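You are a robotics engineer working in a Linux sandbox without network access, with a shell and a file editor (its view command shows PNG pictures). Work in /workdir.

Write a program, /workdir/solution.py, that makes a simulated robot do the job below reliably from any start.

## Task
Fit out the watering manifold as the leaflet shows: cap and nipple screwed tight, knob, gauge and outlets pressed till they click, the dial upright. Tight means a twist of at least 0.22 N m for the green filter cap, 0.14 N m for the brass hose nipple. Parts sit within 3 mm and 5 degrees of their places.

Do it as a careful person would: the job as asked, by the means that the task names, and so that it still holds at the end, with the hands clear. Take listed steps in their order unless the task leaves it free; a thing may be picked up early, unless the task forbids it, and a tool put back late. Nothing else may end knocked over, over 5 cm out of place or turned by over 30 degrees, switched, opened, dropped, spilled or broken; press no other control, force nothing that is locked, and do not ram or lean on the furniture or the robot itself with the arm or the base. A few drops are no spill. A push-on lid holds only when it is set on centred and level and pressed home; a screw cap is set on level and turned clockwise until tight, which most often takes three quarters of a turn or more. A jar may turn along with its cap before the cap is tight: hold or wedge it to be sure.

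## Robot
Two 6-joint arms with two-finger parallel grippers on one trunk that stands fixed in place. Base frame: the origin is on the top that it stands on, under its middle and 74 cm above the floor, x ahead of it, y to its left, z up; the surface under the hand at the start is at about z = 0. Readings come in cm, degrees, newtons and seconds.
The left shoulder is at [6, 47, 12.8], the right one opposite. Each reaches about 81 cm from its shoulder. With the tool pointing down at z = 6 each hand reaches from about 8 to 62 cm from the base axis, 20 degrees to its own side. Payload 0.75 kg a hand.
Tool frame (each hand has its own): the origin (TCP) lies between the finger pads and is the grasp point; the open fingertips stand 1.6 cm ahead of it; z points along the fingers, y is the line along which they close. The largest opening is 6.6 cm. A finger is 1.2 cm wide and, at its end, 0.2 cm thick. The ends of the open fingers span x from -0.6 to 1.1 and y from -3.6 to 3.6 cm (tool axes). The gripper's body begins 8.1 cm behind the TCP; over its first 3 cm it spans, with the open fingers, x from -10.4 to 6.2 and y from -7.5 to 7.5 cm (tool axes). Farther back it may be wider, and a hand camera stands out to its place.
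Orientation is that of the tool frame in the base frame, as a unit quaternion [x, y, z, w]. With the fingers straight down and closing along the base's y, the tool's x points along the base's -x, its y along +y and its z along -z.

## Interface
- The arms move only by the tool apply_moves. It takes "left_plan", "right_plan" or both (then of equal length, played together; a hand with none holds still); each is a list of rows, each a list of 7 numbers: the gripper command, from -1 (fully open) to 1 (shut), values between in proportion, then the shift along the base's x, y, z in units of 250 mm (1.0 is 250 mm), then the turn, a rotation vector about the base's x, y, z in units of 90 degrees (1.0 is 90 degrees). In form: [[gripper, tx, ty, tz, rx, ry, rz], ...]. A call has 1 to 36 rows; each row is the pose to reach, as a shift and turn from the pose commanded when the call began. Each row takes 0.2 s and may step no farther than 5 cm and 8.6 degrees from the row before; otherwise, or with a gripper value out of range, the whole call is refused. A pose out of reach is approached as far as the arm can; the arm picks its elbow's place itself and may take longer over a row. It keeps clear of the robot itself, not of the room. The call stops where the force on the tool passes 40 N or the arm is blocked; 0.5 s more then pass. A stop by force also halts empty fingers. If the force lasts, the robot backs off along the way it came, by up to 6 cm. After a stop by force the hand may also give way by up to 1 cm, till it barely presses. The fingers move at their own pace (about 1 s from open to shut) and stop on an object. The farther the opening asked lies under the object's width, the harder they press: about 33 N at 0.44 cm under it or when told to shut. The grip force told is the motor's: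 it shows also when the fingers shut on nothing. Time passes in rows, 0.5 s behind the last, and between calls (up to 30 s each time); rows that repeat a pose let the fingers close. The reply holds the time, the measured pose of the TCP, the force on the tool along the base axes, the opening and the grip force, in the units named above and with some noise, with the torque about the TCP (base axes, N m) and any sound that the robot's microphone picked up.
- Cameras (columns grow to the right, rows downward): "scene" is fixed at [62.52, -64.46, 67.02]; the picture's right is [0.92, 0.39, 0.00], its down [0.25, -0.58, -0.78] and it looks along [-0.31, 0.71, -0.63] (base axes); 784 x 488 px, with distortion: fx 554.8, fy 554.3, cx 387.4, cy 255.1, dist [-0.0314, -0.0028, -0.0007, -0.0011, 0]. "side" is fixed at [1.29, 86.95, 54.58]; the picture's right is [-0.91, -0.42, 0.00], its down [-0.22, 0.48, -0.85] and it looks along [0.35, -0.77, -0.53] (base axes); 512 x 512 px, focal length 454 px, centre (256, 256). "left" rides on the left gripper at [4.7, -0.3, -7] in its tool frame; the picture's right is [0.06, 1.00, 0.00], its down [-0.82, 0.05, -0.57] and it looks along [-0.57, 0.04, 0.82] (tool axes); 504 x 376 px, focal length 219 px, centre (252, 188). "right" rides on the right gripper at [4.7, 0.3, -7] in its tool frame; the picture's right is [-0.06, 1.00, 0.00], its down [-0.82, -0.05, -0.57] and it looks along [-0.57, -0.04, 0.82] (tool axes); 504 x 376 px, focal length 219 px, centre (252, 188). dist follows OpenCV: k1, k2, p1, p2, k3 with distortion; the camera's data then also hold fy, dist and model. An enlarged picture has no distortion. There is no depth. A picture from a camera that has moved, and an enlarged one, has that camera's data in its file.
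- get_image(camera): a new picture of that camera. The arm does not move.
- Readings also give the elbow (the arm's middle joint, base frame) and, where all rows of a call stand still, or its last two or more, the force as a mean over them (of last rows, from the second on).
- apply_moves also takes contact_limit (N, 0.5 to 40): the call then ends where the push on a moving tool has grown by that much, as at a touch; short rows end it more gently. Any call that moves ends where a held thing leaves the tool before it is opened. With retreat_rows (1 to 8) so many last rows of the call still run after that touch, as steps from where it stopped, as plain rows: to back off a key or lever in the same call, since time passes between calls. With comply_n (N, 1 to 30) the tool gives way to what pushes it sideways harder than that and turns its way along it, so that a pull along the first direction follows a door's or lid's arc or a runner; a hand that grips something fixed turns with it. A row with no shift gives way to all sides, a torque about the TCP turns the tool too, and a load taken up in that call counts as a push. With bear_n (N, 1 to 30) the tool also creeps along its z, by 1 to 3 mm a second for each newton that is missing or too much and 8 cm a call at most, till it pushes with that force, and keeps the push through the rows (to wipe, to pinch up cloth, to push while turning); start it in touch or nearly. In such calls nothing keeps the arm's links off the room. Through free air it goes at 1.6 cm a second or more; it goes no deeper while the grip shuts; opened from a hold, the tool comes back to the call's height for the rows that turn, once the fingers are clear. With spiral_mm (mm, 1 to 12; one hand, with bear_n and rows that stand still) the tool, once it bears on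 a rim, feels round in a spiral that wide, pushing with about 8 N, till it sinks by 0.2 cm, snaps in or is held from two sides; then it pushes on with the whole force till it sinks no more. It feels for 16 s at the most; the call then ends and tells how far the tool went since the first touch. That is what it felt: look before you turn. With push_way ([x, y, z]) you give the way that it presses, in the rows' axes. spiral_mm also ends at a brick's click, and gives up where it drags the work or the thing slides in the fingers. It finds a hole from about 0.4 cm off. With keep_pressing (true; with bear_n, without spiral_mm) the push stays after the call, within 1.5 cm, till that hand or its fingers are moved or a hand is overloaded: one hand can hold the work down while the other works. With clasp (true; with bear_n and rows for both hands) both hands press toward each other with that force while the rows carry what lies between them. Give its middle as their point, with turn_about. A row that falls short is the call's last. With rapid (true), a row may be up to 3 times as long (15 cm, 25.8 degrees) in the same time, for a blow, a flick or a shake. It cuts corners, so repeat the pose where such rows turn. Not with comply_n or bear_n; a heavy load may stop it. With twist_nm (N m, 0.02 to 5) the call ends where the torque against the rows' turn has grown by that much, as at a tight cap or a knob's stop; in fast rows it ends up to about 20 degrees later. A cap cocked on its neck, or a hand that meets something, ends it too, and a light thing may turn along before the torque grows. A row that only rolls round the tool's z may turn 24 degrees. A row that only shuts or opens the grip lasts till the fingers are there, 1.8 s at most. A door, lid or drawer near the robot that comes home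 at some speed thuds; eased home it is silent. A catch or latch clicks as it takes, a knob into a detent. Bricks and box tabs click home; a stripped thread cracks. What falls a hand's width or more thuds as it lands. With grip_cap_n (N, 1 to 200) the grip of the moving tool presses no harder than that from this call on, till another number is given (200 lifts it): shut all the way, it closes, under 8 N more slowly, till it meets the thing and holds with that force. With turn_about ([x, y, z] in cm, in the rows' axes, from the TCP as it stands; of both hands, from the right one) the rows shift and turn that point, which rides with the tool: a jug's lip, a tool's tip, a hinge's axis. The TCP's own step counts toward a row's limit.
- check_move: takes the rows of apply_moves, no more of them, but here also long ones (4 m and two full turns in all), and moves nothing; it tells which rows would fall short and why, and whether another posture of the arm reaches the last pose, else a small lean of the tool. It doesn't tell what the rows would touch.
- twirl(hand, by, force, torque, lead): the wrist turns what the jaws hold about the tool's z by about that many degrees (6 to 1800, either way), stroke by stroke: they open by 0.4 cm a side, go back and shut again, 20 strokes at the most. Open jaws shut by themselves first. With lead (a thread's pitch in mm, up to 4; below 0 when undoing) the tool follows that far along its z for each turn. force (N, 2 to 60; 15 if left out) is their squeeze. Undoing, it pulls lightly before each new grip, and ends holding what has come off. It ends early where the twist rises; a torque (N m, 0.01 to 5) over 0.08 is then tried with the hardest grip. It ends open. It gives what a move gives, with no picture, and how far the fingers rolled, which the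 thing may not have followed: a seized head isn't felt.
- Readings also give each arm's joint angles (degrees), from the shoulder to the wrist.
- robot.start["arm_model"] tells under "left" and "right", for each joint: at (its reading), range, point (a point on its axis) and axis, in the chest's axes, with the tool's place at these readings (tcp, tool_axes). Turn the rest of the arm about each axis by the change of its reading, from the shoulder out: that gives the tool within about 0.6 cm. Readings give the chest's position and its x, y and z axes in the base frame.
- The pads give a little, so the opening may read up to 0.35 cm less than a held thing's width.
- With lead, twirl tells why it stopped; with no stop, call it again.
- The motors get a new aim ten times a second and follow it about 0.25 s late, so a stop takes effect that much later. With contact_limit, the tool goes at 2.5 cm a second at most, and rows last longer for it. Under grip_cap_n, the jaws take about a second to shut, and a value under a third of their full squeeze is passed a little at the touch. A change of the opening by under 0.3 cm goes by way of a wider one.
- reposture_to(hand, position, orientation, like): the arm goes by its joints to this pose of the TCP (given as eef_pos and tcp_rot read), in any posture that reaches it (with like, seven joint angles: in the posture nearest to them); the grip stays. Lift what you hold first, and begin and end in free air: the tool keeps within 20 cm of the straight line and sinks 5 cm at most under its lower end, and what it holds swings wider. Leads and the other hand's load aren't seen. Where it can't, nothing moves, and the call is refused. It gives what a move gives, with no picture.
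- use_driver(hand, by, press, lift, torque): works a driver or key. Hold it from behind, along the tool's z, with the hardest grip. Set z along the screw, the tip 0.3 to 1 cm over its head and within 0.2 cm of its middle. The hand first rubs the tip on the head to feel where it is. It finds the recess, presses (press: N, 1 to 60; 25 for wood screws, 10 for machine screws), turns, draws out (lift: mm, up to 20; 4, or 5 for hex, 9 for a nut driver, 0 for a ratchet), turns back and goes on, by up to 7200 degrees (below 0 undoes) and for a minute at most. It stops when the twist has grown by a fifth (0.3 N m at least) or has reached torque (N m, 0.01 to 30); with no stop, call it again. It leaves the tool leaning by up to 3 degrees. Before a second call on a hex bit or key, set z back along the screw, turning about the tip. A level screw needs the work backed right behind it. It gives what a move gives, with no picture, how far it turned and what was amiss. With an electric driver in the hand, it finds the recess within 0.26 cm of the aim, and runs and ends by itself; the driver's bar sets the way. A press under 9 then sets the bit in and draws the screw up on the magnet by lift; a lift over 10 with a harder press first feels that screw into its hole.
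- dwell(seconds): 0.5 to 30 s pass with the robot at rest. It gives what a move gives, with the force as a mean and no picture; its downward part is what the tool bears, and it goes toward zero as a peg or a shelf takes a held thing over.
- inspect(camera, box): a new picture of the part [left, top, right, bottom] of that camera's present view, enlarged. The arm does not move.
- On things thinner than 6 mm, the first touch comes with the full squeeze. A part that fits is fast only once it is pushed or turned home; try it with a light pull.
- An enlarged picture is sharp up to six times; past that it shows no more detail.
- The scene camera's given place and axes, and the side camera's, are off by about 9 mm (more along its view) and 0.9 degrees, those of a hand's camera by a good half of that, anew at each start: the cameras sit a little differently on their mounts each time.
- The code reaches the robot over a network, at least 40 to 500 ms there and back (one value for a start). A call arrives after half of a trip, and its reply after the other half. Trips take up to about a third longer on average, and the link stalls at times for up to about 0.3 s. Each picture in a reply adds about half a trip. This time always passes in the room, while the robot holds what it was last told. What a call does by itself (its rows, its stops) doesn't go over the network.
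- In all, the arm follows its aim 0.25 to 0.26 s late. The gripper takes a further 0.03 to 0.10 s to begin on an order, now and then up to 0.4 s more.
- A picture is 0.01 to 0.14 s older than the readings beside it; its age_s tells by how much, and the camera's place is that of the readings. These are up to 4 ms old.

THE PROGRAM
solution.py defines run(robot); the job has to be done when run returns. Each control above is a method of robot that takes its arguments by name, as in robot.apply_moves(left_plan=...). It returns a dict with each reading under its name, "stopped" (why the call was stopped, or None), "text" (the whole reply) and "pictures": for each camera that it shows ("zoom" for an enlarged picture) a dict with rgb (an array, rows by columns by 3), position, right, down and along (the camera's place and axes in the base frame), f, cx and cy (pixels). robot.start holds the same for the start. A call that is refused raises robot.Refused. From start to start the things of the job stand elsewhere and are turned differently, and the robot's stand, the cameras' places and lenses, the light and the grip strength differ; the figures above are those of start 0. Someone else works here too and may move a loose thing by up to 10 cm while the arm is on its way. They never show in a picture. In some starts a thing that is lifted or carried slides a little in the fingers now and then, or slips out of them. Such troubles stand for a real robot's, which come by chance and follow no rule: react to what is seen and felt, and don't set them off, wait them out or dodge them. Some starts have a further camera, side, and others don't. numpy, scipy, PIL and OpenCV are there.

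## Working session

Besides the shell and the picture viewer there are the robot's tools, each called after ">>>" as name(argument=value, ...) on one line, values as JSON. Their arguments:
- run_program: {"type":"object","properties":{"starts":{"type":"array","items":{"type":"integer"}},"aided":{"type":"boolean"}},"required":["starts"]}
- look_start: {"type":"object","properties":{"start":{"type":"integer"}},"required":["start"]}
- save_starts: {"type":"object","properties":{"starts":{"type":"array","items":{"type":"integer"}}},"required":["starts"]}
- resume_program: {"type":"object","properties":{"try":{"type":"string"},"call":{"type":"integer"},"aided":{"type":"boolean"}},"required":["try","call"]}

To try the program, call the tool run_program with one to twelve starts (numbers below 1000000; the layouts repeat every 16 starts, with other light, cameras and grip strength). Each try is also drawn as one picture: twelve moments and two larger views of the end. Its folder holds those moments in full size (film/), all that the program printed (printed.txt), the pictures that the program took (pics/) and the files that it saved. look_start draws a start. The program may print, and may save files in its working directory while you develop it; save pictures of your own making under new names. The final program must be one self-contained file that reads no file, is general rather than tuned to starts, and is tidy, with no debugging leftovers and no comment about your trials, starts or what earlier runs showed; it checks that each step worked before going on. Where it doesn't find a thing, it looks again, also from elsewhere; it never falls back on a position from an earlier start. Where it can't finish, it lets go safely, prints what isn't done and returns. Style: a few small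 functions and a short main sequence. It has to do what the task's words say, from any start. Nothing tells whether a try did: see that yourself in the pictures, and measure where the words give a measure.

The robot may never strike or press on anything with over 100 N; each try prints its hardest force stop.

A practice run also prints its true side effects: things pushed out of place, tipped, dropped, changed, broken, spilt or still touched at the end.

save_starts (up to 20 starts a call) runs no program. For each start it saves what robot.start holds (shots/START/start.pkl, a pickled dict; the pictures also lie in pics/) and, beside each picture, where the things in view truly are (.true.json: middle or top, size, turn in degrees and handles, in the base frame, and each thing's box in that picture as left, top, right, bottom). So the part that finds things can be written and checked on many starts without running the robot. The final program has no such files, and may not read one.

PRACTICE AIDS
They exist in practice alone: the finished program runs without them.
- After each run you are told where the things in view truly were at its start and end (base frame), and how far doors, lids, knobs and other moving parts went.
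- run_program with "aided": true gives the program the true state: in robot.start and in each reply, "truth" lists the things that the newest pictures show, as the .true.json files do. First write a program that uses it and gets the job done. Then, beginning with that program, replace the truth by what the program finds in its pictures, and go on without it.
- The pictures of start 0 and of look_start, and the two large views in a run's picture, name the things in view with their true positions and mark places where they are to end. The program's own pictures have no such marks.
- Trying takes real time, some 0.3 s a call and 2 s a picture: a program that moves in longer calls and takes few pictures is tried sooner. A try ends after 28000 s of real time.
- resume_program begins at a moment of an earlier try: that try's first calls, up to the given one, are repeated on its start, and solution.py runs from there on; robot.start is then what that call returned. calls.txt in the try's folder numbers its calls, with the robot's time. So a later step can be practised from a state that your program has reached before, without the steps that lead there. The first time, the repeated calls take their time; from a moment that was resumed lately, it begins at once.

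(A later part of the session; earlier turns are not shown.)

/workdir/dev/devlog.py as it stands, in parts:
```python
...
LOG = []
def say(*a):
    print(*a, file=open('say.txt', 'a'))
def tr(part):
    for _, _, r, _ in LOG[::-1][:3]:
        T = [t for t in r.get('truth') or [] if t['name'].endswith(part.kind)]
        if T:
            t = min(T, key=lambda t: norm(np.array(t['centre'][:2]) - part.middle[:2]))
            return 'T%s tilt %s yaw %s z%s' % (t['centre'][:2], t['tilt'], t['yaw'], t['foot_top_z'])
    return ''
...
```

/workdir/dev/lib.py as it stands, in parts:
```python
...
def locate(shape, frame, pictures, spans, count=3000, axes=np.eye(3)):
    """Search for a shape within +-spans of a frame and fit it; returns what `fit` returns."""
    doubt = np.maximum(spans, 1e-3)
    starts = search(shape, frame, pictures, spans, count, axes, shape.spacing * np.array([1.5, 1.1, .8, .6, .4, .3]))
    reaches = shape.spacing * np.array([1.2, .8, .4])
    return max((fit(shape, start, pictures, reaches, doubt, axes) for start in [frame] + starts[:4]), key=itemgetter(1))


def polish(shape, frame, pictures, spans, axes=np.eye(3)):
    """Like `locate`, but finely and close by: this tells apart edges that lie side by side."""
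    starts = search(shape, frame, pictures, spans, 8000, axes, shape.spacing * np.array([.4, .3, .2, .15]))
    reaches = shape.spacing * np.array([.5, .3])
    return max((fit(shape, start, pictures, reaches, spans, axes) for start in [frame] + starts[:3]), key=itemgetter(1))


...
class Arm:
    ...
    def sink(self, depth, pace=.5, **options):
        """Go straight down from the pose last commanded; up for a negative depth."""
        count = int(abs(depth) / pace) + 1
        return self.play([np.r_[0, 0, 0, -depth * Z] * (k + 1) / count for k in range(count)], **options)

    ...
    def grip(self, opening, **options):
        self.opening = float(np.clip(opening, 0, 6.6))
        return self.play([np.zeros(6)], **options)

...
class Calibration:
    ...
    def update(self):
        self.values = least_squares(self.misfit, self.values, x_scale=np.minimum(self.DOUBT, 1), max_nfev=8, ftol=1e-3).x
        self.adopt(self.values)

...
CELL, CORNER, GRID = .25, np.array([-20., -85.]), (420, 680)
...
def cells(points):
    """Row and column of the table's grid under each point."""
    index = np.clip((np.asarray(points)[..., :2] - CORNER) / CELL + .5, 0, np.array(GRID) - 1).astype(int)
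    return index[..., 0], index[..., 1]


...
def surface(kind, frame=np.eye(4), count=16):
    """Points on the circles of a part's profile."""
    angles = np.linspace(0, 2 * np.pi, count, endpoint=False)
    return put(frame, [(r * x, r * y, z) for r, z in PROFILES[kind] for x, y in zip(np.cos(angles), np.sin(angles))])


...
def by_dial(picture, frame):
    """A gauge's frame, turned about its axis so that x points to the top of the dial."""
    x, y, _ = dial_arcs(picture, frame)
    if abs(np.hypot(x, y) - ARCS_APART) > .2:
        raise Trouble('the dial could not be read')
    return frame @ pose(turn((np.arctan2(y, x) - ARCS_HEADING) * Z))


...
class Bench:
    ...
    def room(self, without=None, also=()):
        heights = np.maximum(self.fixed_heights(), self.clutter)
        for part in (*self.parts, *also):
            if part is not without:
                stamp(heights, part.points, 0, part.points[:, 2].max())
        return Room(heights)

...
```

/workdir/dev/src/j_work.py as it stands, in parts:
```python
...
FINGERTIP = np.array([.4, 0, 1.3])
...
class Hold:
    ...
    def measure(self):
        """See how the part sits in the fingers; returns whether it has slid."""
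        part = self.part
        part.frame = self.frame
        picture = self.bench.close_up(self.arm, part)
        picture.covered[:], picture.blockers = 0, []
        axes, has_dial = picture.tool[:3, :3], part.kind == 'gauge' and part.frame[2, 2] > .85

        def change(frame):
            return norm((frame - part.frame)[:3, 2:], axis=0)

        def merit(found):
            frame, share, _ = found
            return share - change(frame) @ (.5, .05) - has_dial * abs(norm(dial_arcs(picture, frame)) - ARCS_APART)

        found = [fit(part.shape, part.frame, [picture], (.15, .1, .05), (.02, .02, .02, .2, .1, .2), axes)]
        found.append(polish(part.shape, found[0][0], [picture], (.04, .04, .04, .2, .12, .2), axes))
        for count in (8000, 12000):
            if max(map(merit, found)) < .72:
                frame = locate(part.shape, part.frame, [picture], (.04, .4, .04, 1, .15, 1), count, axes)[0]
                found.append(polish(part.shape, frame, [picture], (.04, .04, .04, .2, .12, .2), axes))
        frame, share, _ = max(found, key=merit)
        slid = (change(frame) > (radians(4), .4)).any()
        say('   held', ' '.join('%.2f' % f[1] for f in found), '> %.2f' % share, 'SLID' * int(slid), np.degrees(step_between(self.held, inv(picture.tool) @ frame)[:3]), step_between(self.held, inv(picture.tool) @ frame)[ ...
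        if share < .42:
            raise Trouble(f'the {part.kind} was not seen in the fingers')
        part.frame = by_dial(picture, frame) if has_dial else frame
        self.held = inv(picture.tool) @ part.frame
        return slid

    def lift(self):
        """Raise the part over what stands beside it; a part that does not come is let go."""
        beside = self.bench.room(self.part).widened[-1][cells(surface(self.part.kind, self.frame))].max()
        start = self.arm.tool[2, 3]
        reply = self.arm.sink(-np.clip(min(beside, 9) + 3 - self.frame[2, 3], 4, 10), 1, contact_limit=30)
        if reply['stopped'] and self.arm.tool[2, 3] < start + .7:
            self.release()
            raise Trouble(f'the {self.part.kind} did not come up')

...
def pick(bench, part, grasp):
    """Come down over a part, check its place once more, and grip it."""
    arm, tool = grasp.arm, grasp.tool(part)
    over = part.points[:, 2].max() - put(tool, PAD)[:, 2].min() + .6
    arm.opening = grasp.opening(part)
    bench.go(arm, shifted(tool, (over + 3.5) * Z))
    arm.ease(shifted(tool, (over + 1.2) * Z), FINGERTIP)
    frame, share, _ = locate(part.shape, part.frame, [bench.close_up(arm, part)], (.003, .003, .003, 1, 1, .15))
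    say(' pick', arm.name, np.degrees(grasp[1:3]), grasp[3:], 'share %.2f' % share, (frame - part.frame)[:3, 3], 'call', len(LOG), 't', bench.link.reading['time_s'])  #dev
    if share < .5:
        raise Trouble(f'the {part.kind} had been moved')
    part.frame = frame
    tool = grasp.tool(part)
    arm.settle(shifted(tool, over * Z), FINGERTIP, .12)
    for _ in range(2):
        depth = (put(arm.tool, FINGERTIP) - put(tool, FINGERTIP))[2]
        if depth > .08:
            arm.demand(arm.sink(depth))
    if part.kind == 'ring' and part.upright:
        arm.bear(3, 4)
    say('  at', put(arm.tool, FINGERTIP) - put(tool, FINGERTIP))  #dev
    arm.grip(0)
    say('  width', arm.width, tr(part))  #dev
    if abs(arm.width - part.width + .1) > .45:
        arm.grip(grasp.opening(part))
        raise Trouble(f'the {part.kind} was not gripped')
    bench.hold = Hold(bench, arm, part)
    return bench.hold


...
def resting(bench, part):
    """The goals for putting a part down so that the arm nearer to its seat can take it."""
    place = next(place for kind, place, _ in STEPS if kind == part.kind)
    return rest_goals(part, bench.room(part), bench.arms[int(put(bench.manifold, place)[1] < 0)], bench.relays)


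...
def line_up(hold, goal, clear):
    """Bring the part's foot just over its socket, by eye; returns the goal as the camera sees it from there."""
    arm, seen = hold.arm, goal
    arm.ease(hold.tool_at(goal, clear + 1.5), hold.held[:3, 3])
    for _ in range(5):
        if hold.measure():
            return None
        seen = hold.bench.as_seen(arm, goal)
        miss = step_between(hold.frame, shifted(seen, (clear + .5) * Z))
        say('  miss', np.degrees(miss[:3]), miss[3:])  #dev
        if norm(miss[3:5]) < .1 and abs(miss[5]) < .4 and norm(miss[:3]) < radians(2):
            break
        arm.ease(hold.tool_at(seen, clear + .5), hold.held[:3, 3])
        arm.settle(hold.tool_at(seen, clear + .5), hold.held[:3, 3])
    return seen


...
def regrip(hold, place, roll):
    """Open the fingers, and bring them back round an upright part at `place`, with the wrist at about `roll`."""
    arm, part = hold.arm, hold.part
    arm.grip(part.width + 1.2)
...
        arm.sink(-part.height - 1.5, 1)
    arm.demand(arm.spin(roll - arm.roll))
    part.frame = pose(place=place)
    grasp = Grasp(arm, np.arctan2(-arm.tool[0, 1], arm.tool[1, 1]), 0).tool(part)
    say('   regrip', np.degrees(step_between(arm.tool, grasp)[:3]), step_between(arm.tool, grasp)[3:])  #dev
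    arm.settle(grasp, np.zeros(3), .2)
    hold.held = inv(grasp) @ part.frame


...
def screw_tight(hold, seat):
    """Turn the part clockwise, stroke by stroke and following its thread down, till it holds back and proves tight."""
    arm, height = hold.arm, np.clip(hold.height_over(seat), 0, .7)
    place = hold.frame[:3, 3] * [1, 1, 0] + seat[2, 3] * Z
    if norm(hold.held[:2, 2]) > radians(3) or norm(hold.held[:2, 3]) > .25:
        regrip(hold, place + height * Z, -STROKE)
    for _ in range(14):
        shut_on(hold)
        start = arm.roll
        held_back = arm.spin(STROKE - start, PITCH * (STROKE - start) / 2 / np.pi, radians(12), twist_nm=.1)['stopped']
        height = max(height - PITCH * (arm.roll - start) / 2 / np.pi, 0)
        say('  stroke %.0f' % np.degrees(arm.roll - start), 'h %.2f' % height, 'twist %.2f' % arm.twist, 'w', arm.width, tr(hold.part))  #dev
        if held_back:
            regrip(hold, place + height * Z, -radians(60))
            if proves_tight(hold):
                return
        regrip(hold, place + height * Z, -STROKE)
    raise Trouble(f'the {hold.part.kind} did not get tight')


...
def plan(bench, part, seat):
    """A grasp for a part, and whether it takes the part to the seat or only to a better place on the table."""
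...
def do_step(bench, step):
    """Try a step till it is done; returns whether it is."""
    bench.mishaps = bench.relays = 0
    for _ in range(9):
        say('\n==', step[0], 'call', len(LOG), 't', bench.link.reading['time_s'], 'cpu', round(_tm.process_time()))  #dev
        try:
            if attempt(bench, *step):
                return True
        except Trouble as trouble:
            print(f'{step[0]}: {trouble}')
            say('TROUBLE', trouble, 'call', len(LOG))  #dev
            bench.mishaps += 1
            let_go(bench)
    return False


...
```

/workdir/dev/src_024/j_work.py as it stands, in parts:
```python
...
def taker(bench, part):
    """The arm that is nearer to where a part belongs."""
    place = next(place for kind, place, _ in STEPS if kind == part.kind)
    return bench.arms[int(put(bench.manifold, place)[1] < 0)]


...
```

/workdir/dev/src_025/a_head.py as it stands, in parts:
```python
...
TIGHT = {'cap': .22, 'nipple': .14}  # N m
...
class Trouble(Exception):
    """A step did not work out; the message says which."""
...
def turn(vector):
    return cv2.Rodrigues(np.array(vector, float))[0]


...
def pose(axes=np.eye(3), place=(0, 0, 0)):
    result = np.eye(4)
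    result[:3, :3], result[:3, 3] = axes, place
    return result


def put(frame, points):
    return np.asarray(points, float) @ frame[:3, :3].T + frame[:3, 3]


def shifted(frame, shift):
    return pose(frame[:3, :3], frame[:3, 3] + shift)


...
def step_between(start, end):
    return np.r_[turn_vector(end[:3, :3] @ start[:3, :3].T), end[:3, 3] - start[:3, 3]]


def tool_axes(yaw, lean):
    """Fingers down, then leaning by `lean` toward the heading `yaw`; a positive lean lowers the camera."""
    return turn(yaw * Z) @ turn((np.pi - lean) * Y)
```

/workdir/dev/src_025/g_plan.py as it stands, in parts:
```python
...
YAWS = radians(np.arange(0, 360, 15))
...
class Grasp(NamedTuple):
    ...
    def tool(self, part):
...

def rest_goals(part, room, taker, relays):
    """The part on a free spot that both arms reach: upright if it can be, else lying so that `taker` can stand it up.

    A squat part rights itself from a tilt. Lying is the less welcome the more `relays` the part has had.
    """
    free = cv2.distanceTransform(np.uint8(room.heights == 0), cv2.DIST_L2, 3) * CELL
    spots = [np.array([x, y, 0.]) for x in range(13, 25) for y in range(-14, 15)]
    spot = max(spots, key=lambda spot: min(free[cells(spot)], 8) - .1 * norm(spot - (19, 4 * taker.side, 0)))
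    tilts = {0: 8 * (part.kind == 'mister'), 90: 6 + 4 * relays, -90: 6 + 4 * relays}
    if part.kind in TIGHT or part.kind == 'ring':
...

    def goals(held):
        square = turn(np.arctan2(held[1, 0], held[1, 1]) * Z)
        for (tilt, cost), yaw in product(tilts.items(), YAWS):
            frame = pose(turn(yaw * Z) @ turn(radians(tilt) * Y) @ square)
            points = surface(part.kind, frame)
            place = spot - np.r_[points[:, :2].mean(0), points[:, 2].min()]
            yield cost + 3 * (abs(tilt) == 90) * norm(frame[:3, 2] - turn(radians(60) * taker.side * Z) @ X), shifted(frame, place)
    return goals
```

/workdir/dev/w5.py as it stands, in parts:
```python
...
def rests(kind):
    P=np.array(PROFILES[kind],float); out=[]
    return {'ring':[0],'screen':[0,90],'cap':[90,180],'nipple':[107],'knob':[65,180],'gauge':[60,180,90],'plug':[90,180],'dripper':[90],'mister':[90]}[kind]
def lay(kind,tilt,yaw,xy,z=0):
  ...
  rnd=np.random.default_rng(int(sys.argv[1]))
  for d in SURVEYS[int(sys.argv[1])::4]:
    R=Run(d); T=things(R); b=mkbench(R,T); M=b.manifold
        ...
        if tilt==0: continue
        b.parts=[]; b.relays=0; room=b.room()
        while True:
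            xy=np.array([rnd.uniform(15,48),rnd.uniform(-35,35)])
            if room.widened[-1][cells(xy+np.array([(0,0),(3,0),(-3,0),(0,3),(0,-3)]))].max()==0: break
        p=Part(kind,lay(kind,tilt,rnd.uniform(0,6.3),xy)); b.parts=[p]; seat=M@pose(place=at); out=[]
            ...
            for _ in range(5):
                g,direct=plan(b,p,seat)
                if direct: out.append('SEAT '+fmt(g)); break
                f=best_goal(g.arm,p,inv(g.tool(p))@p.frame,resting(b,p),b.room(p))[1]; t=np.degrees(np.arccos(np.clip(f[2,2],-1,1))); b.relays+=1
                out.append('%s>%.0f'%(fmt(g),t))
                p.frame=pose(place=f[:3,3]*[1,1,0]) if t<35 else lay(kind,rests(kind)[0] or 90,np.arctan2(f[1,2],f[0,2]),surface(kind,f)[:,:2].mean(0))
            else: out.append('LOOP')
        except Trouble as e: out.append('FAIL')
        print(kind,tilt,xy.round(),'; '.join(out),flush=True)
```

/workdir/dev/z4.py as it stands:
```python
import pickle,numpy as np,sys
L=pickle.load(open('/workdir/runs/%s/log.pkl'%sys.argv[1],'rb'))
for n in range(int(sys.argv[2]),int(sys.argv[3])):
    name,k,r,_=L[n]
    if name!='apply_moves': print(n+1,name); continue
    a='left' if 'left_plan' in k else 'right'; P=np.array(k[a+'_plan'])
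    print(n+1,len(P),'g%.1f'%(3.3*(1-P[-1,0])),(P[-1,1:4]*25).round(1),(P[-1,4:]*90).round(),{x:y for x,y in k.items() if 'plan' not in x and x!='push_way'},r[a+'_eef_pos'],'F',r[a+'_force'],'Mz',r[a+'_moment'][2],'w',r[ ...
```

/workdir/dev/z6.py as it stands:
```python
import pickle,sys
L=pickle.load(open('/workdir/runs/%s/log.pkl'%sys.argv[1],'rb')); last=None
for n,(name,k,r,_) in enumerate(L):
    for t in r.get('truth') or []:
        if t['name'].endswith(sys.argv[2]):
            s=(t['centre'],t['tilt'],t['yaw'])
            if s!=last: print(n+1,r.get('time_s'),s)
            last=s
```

View /workdir/tmp/a.png

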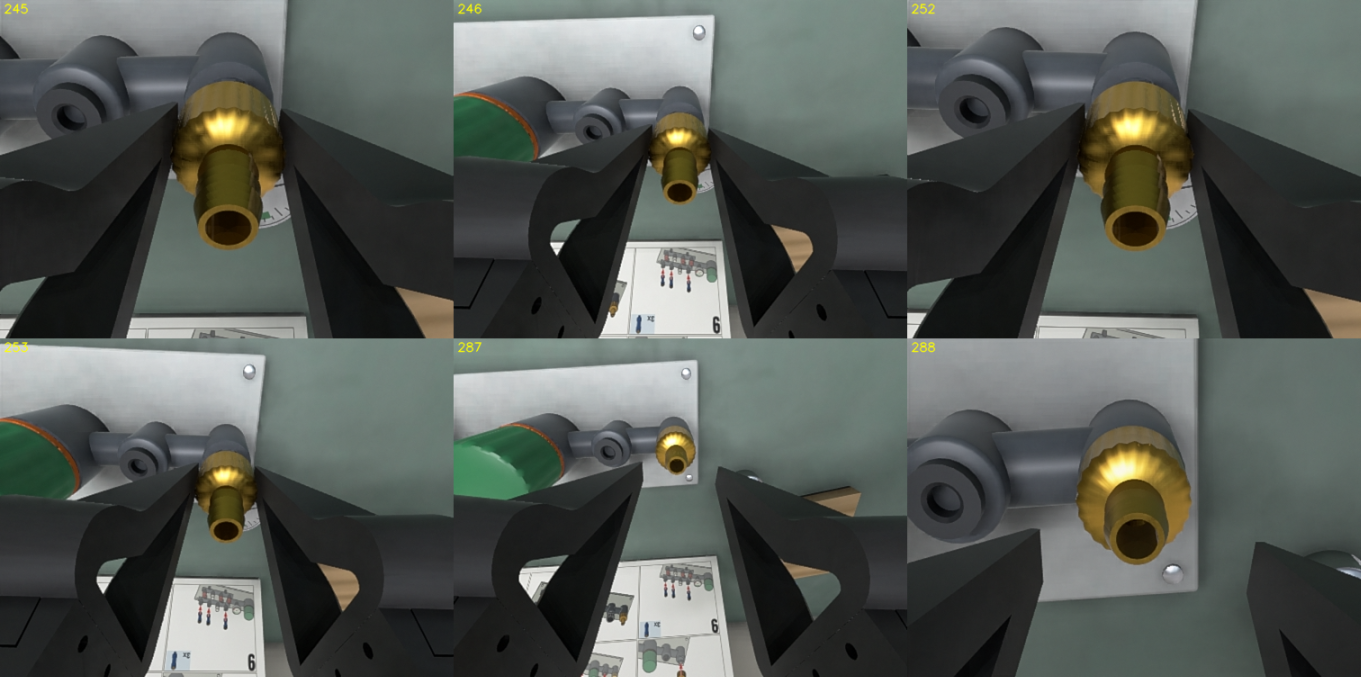

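```bash
cd /workdir/dev; python3 z4.py 025_start73 283 297; python3 z6.py 025_start73 gauge | head -24;  awk '/^== gauge/{p=1} /^== plug/{p=0} p' ../runs/025_start73/say.txt | cut -c1-180 | tail -n +24 | grep -v "manifold\|miss\|dial"; python3 z4.py 025_start78 103 116
```

```text
284 6 g5.3 [-0.  -0.1 -2.3] [-0. -1.  0.] {} [54.67, 30.47, 6.95] F [0.8, -0.4, 3.9] Mz -0.1 w 5.27 0.1 
285 inspect
286 6 g5.3 [ 0.1  0.3 -1.1] [-0.  1.  0.] {} [54.76, 30.85, 5.89] F [-1.0, 0.2, 2.5] Mz -0.04 w 5.27 0.1 
287 5 g5.3 [-0.  -0.  -2.2] [0. 0. 0.] {} [54.78, 30.83, 3.72] F [0.7, -0.7, 3.5] Mz -0.09 w 5.27 0.1 
288 1 g0.0 [0. 0. 0.] [0. 0. 0.] {} [54.76, 30.86, 3.61] F [-6.7, 0.4, 2.1] Mz 0.02 w 3.85 25.4 
289 5 g0.0 [0. 0. 4.] [0. 0. 0.] {'contact_limit': 30} [54.33, 30.93, 5.62] F [1.7, -0.9, -5.6] Mz 0.11 w 3.85 26.1 
290 24 g0.0 [-36.6 -27.    1.9] [ -2.  -0. -90.] {} [18.3, 3.86, 9.7] F [0.1, -0.1, 2.6] Mz -0.01 w 3.83 25.4 
291 inspect
292 3 g0.0 [-0.5 -0.1 -1.6] [ 3. -7. -0.] {} [17.88, 3.8, 8.12] F [0.7, -1.6, 2.5] Mz -0.01 w 3.83 25.5 
293 inspect
294 6 g0.0 [-0. -0. -3.] [0. 0. 0.] {} [17.79, 3.83, 5.17] F [0.2, -0.5, 2.6] Mz -0.07 w 3.83 24.9 
295 4 g0.0 [-0.  -0.  -1.1] [0. 0. 0.] {} [17.8, 3.81, 4.13] F [0.9, -0.7, 5.3] Mz -0.05 w 3.83 25.9 
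296 1 g4.8 [0. 0. 0.] [0. 0. 0.] {} [17.83, 3.82, 4.13] F [-1.4, 3.1, -0.1] Mz 0.06 w 4.85 0.0 
297 5 g4.8 [0.  0.  4.9] [0. 0. 0.] {} [17.64, 4.12, 7.24] F [0.5, -1.2, -5.3] Mz 0.03 w 4.85 0.1 
1 0.0 ([54.6, 30.0, 2.0], 0, 17.0)
288 588.0 ([54.6, 30.0, 2.0], 2, 18.0)
289 590.5 ([54.1, 30.1, 4.0], 1, 17.0)
290 596.6 ([17.3, 4.0, 7.6], 3, -71.0)
292 600.3 ([17.2, 4.1, 6.0], 6, -71.0)
294 603.0 ([17.1, 4.1, 3.0], 7, -71.0)
295 604.6 ([17.1, 4.1, 2.0], 6, -71.0)
296 606.6 ([14.5, 4.0, 2.0], 90, -86.0)
307 660.3 ([14.5, 4.1, 2.0], 90, -87.0)
308 662.9 ([14.4, 4.6, 4.4], 90, -87.0)
309 667.9 ([16.8, 3.8, 6.9], 88, 151.0)
310 None ([16.9, 3.8, 7.0], 88, 151.0)
311 670.8 ([17.0, 3.7, 3.5], 90, 150.0)
312 672.8 ([17.0, 3.7, 2.1], 90, 150.0)
313 673.9 ([17.0, 3.7, 2.0], 90, 150.0)
314 675.7 ([16.8, 3.9, 2.0], 90, 150.0)
327 714.9 ([16.6, 3.3, 3.9], 92, 149.0)
328 716.6 ([16.7, 4.1, 6.1], 90, 151.0)
330 719.3 ([17.4, 4.4, 5.0], 88, 150.0)
331 722.3 ([17.3, 4.4, 2.0], 88, 150.0)
332 723.9 ([17.6, 4.4, 2.0], 90, 150.0)
345 764.1 ([17.5, 4.4, 2.0], 90, 150.0)
346 766.6 ([17.4, 3.9, 4.0], 92, 149.0)
347 768.3 ([17.0, 4.4, 6.4], 89, 150.0)

== gauge call 314 t 675.7 cpu 153
   likeness 0.28/0.35/87 0.73/0.82/90
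 study gauge left share 0.73 [15.75  2.17  2.06] axis [ 0.51  0.86 -0.  ] T[16.8, 3.9] tilt 90 yaw 150.0 z[-0.2, 4.2] call 318
 plan direct inf relay 14.6 29
 pick right [59.57 10.  ] (1.3, 0, 0) share 0.63 [ 0.06  0.03 -0.09] call 322 t 704.8
  at [-0.03 -0.06 -0.07]
  width 3.84 T[16.8, 3.9] tilt 90 yaw 150.0 z[-0.2, 4.2]
   held 0.79 0.80 > 0.80  [-0.25 -0.16 -0.24] [ 0.05  0.01 -0.1 ] w 3.84 T[16.7, 4.1] tilt 90 yaw 151.0 z[3.8, 8.3] call 329
 set down [15.98  2.24  1.99] [0.5  0.87 0.  ]

== gauge call 333 t 725.6 cpu 163
   likeness 0.31/0.26/94 0.71/0.80/90
 study gauge left share 0.71 [16.55  2.69  2.04] axis [ 0.51  0.86 -0.  ] T[17.6, 4.4] tilt 90 yaw 150.0 z[-0.4, 4.4] call 338
 plan direct inf relay 18.6 27
 pick right [59.39 10.  ] (1.3, 0, 0) share 0.66 [ 0.02 -0.01  0.02] call 342 t 757.0
  at [-0.07  0.01 -0.07]
  width 3.84 T[17.5, 4.4] tilt 90 yaw 150.0 z[-0.4, 4.4]
   held 0.78 0.78 > 0.78  [-0.07 -0.23 -0.07] [ 0.08 -0.01 -0.01] w 3.84 T[17.0, 4.4] tilt 89 yaw 150.0 z[4.0, 8.8] call 348
 set down [15.98  2.24  1.98] [0.5  0.87 0.  ]

== gauge call 352 t 777.2 cpu 172
   likeness 0.33/0.36/88 0.70/0.79/90
 study gauge left share 0.70 [16.15  2.42  2.04] axis [ 0.5   0.87 -0.01] T[17.2, 4.1] tilt 90 yaw 150.0 z[-0.5, 4.6] call 357
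 plan direct inf relay 22.6 27
 pick right [59.92 10.  ] (1.3, 0, 0) share 0.69 [ 0.02 -0.03  0.05] call 361 t 810.3
  at [-0.02 -0.06  0.04]
  width 3.84 T[17.2, 4.1] tilt 90 yaw 151.0 z[-0.6, 4.5]
   held 0.79 0.79 > 0.79  [-0.07 -0.39 -0.3 ] [ 0.06 -0.02  0.04] w 3.84 T[17.1, 4.1] tilt 90 yaw 151.0 z[3.4, 8.5] call 367
 set down [15.98  2.24  1.98] [0.5  0.87 0.  ]

== gauge call 371 t 830.7 cpu 183
   likeness 0.25/0.34/92 0.71/0.81/90
 study gauge left share 0.71 [15.77  2.83  2.02] axis [ 0.47  0.88 -0.01] T[16.7, 4.6] tilt 90 yaw 152.0 z[-0.4, 4.3] call 376
 plan direct inf relay 15.7 31
 pick left [241.78  46.  ] (1.3, 0, 0) share 0.97 [0.05 0.08 0.01] call 379 t 857.5
  at [ 0.03 -0.04  0.07]
  width 3.84 T[16.6, 4.6] tilt 90 yaw 152.0 z[-0.4, 4.3]
   held 0.71 0.98 > 0.98  [-3.13  0.76 -1.22] [0.03 0.21 0.12] w 3.84 T[17.1, 3.7] tilt 2 yaw -7.0 z[5.1, 9.2] call 385
 set down [17.  4.  0.] [0. 0. 1.]
   STOP stopped in row 10 (left hand): the force on the tool passed its limit at 49 N (the readings are from after the stop); the commanded pose is now the measured one call 386
TROUBLE the left arm was stopped: stopped in row 10 (left hand): the force on the tool passed its limit at 49 N (the readings are from after the stop); the commanded pose is now th
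   held 0.74 0.97 > 0.97  [ 2.71 -0.53  1.  ] [ 0.02 -0.18 -0.05] w 3.84 T[17.3, 3.8] tilt 4 yaw -5.0 z[5.4, 9.6] call 390
 set down [17.  4.  0.] [0. 0. 1.]

== gauge call 396 t 895.3 cpu 195
   likeness 0.47/0.57/178 0.90/0.87/1
 study gauge left share 0.90 [16.75  3.94  0.02] axis [-0.01 -0.01  1.  ] T[16.8, 4.0] tilt 0 yaw -1.0 z[0.0, 3.9] call 400
 pick left [0. 0.] (1.3, 0, 0) share 0.94 [ 0.03  0.04 -0.02] call 403 t 917.9
  at [ 0.03 -0.06  0.03]
  width 3.87 T[16.8, 4.0] tilt 0 yaw -1.0 z[0.0, 3.9]
   held 0.66 0.96 > 0.96  [ 0.31 -0.   -0.34] [ 0.01 -0.   -0.  ] w 3.87 T[31.4, 3.9] tilt 3 yaw -90.0 z[9.8, 13.9] call 409
   held 0.59 0.94 > 0.94  [ 0.18 -0.02 -1.56] [-0.   -0.01  0.  ] w 3.87 T[31.4, 4.4] tilt 1 yaw -91.0 z[5.9, 9.8] call 411
  bear4 0.63 1 T[31.5, 4.4] tilt 0 yaw -91.0 z[4.8, 8.7]
  in 0.63 1 T[31.5, 4.4] tilt 0 yaw -91.0 z[4.8, 8.7] call 414
  press 8 0.06 2 T[31.5, 4.4] tilt 0 yaw -91.0 z[4.2, 8.1]
  seated? share 0.94 [ 0.01 -0.02  0.02] T[31.5, 4.4] tilt 0 yaw -91.0 z[4.2, 8.1]

104 23 g3.7 [-2.3 -0.3 -0.9] [ 40.  -9. 130.] {} [11.95, 35.04, 11.69] F [-0.4, -1.1, 3.2] Mz -0.01 w 3.76 0.1 
105 6 g3.7 [-0.   0.2 -2.2] [-0.  0.  0.] {} [11.86, 35.3, 9.75] F [-0.7, -0.2, 4.2] Mz -0.03 w 3.76 0.1 
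106 inspect
107 6 g3.7 [ 0.1 -0.1 -1.4] [-0.  0.  0.] {} [11.97, 35.16, 8.62] F [0.3, -1.3, 3.7] Mz 0.0 w 3.76 0.0 
108 6 g3.7 [ 0.   0.1 -0.3] [-0.  0.  0.] {} [11.97, 35.26, 9.82] F [-0.6, -1.0, 3.7] Mz -0.02 w 3.76 0.1 
109 6 g3.7 [-0.  0. -1.] [-1.  1. -0.] {} [11.97, 35.27, 9.87] F [0.5, -0.9, 3.7] Mz -0.04 w 3.76 0.1 
110 6 g3.7 [-0.   0.  -1.1] [-1.  1.  0.] {} [11.92, 35.27, 9.77] F [0.0, -0.3, 4.5] Mz -0.03 w 3.76 0.1 
111 6 g3.7 [ 0.  0. -1.] [-1.  1.  0.] {} [11.97, 35.3, 9.76] F [-0.4, -0.9, 4.2] Mz -0.06 w 3.76 0.1 
112 7 g3.7 [-0.  -0.  -3.5] [0. 0. 0.] {} [11.96, 35.31, 9.73] F [-0.1, -0.6, 3.2] Mz -0.04 w 3.76 0.1 
113 7 g3.7 [-0.  -0.  -3.4] [0. 0. 0.] {} [11.94, 35.31, 9.73] F [-0.3, 0.0, 3.1] Mz -0.02 w 3.76 0.0 
114 1 g0.0 [0. 0. 0.] [0. 0. 0.] {} [11.96, 35.29, 9.7] F [1.7, -2.6, 1.5] Mz 0.01 w 0.0 20.5 
115 1 g3.7 [0. 0. 0.] [0. 0. 0.] {} [11.95, 35.3, 9.63] F [0.2, 0.4, 1.4] Mz -0.03 w 3.7 0.2 
116 5 g3.7 [0.  0.  4.7] [0. 0. 0.] {} [11.84, 35.46, 13.88] F [0.3, 0.9, -4.4] Mz -0.01 w 3.7 0.1 
```

```bash
cd /workdir/dev; python3 - <<'E'
p='src/j_work.py'; s=open(p).read()
s=s.replace("""    if norm((arm.tool[:3, 3] - place)[:2]) > .45:
        arm.sink(-part.height - 1.5, 1)
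""","""    arm.sink(-part.height - 1.5, 1.5)
""").replace("Open the fingers, and bring them back round","Lift the open fingers clear, and bring them back round")
a=s.index("        for count in (8000, 12000):"); b=s.index("    def lift(self):")
s=s[:a]+'''        for swing, count in ((.04, 3000), (.4, 8000), (.4, 12000)):
            if max(map(merit, found)) < .72:
                frame = locate(part.shape, part.frame, [picture], (.04, swing, .04, 1, .15, 1), count, axes)[0]
                found.append(polish(part.shape, frame, [picture], (.04, .04, .04, .2, .12, .2), axes))
        frame, share, _ = max(found, key=merit)
        if share < .42:
            raise Trouble(f'the {part.kind} was not seen in the fingers')
        tilted = pose(turn(np.cross(part.frame[:3, 2], frame[:3, 2])) @ part.frame[:3, :3], frame[:3, 3])
        frame = by_dial(picture, frame) if has_dial else frame if change(frame)[0] > .2 else tilted
        slid = (change(frame) > (radians(4), .4)).any() or norm((frame - part.frame)[:3, 0]) > radians(12)
        say('   held', ' '.join('%.2f' % f[1] for f in found), '> %.2f' % share, 'SLID' * int(slid), np.degrees(step_between(self.held, inv(picture.tool) @ frame)[:3]), step_between(self.held, inv(picture.tool) @ frame)[3:], 'w', self.arm.width, tr(part), 'call', len(LOG))  #dev
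        part.frame, self.held = frame, inv(picture.tool) @ frame
        return slid

'''+s[b:]
s=s.replace("""        tilted = pose(turn(np.cross(part.frame[:3, 2], frame[:3, 2])) @ part.frame[:3, :3], frame[:3, 3])
        frame = by_dial(picture, frame) if has_dial else frame if change(frame)[0] > .2 else tilted
""","""        frame = by_dial(picture, frame) if has_dial else spun_like(frame, part.frame)
""")
s=s.replace("""    arm.grip(0)
    say('  width'""","""    if norm(put(arm.tool, FINGERTIP) - put(tool, FINGERTIP)) > .7:
        raise Trouble(f'the fingers did not get round the {part.kind}')
    arm.grip(0)
    say('  width'""")
s=s.replace("bench.arms[int(put(bench.manifold, place)[1] < 0)], bench.relays)","bench.arms[int(put(bench.manifold, place)[1] < 0)], bench.relays + bench.mishaps // 2)")
s=s.replace("    for _ in range(9):\n        say('\\n=='","    for _ in range(14):\n        say('\\n=='")
open(p,'w').write(s)

p='src/a_head.py'; s=open(p).read()
s=s.replace('''def tool_axes(yaw''','''def spun_like(frame, other):
    """The frame, turned about its own z so that its x is nearest to the other's."""
    x, y, _ = other[:3, 0] @ frame[:3, :3]
    return frame @ pose(turn(np.arctan2(y, x) * Z))


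def tool_axes(yaw''')
open(p,'w').write(s)

p='src/g_plan.py'; s=open(p).read()
a=s.index("def rest_goals")
s=s[:a]+'''def rest_goals(part, room, taker, tries):
    """The part on a free spot: upright if it can be, else lying so that `taker` can stand it up.

    A squat part rights itself from a tilt. After earlier `tries`, lying is less welcome and other spots are chosen.
    """
    free = cv2.distanceTransform(np.uint8(room.heights == 0), cv2.DIST_L2, 3) * CELL
    middle = np.array([19., 4 * taker.side, 0]) + [(0, 0, 0), (0, 0, 0), (3, 18 * taker.side, 0), (0, -9 * taker.side, 0)][tries % 4]
    spots = [middle + (x, y, 0) for x in range(-6, 6) for y in range(-12, 13)]
    spot = max(spots, key=lambda spot: min(free[cells(spot)], 8) - .1 * norm(spot - middle))
    heading = turn(radians(60) * taker.side * (-1) ** (tries // 3) * Z) @ X
    tilts = {0: 8 * (part.kind == 'mister'), 90: 6 + 4 * tries, -90: 6 + 4 * tries, 180: 20 + 4 * tries}
    if part.kind in TIGHT or part.kind == 'ring':
        tilts.update({10: 1, -10: 1, 20: 2.5, -20: 2.5, 30: 4, -30: 4})

    def goals(held):
        square = turn(np.arctan2(held[1, 0], held[1, 1]) * Z)
        for (tilt, cost), yaw in product(tilts.items(), YAWS):
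            frame = pose(turn(yaw * Z) @ turn(radians(tilt) * Y) @ square)
            points = surface(part.kind, frame)
            place = spot - np.r_[points[:, :2].mean(0), points[:, 2].min()]
            yield cost + 3 * (abs(tilt) == 90) * norm(frame[:3, 2] - heading), shifted(frame, place)
    return goals


'''
open(p,'w').write(s)
E
./build.sh; python3 - <<'E'
s=open('/workdir/dev/w5.py').read()
s=s.replace("for d in SURVEYS[int(sys.argv[1])::4]:","for d in [SURVEYS[int(k)] for k in sys.argv[2:]]:").replace("for _ in range(5):","for _ in range(7):")
s=s.replace("                g,direct=plan(b,p,seat)\n","                try: g,direct=plan(b,p,seat)\n                except Trouble: b.mishaps+=1; out.append('x'); continue\n").replace("b.parts=[]; b.relays=0;","b.parts=[]; b.relays=b.mishaps=0;")
s=s.replace("else lay(kind,rests(kind)[0] or 90,","else lay(kind,180 if t>170 else rests(kind)[0] or 90,").replace("return {'ring'","return {'ring'").replace("'gauge':[60,180,90]","'gauge':[90,180]").replace("print(kind,tilt","print(d[-2:],kind,tilt")
s=s.replace("xy=np.array([rnd.uniform(15,48),rnd.uniform(-35,35)])","xy=np.array([rnd.uniform(15,48),rnd.uniform(-25,35)])").replace("room.widened[-1][cells(xy+np.array([(0,0),(3,0),(-3,0),(0,3),(0,-3)]))].max()==0","room.heights[cells(xy+np.array([(0,0),(3,0),(-3,0),(0,3),(0,-3)]))].max()==0")
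open('/workdir/dev/w5.py','w').write(s)
E
(python3 w5.py 1 3 9 10 4 12 > ../tmp/w5_0.txt & python3 w5.py 2 14 9 6 5 11 > ../tmp/w5_1.txt; wait); cat ../tmp/w5_?.txt | grep "FAIL\|LOOP\|;.*;.*;"; cat ../tmp/w5_?.txt | wc -l
```

```text
1682 ../solution.py
41 cap 180 [43. -8.] r y0 l10>180; l y240 l46>90; l y60 l-35>10; SEAT l y0 l0
41 plug 180 [41. 22.] l y0 l10>180; l y0 l10>180; r y0 l0>180; r y0 l52>90; SEAT l y60 l-35
42 plug 180 [ 40. -23.] r y330 l10>180; l y0 l10>180; r y0 l0>180; l y315 l52>90; SEAT l y60 l-35
28 gauge 180 [ 40. -21.] r y240 l46>90; r y105 l10>90; l y60 l-35>0; SEAT l y330 l10
46 screen 90 [ 42. -19.] x; x; x; x; x; x; x; LOOP
120
```

```bash
cd /workdir; ls; ls dev dev/src runs | head -100; cat dev/build.sh; wc -l dev/src/*
```

```text
__pycache__
dev
pics
runs
shots
solution.py
start0
tmp
dev:
__pycache__
ba.py
base0.py
build.sh
capture.py
devhead.py
devlog.py
e1.py
e2.py
e3.py
fing.py
kin0.py
lib.py
man.py
mont.py
parts0.py
prof.py
q1.py
q2.py
q3.py
q4.py
q5.py
q6.py
q7.py
q8.py
replay.py
res.py
src
src_020
src_023
src_024
src_025
src_old
sv.py
t1.py
t2.py
t3.py
t4.py
t5.py
t6.py
t7.py
t8.py
t9.py
u1.py
u10.py
u11.py
u12.py
u2.py
u3.py
u4.py
u5.py
u6.py
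u7.py
u8.py
u9.py
v1.py
v2.py
v3.py
v4.py
v5.py
v6.py
v7.py
v8.py
v9.py
vis0.py
w1.py
w2.py
w3.py
w4.py
w5.py
w6.py
x1.py
x2.py
x3.py
x4.py
x5.py
y1.py
y2.py
y3.py
y4.py
y5.py
y6.py
y7.py
y8.py
z1.py
z2.py
z3.py
z4.py
z5.py
z6.py

dev/src:
a_head.py
b_vision.py
c_arm.py
d_calib.py
f_room.py
g_plan.py
h_survey.py
#!/bin/bash
# usage: build.sh [extra files...]  -> /workdir/solution.py with logging ; build.sh final -> clean
cd /workdir/dev
cat src/*.py | grep -v '#dev$' > lib.py
if [ "$1" == final ]; then cp lib.py ../solution.py; else cat src/*.py "$@" | sed -E 's/^( *)(say\(.*\))  #dev$/\1_safe(lambda: \2)/' | cat - devlog.py > ../solution.py; fi
python3 -m py_compile ../solution.py lib.py && wc -l ../solution.py
  118 dev/src/a_head.py
  253 dev/src/b_vision.py
  175 dev/src/c_arm.py
   67 dev/src/d_calib.py
  107 dev/src/f_room.py
  144 dev/src/g_plan.py
  198 dev/src/h_survey.py
  218 dev/src/i_bench.py
  363 dev/src/j_work.py
 1643 total
```

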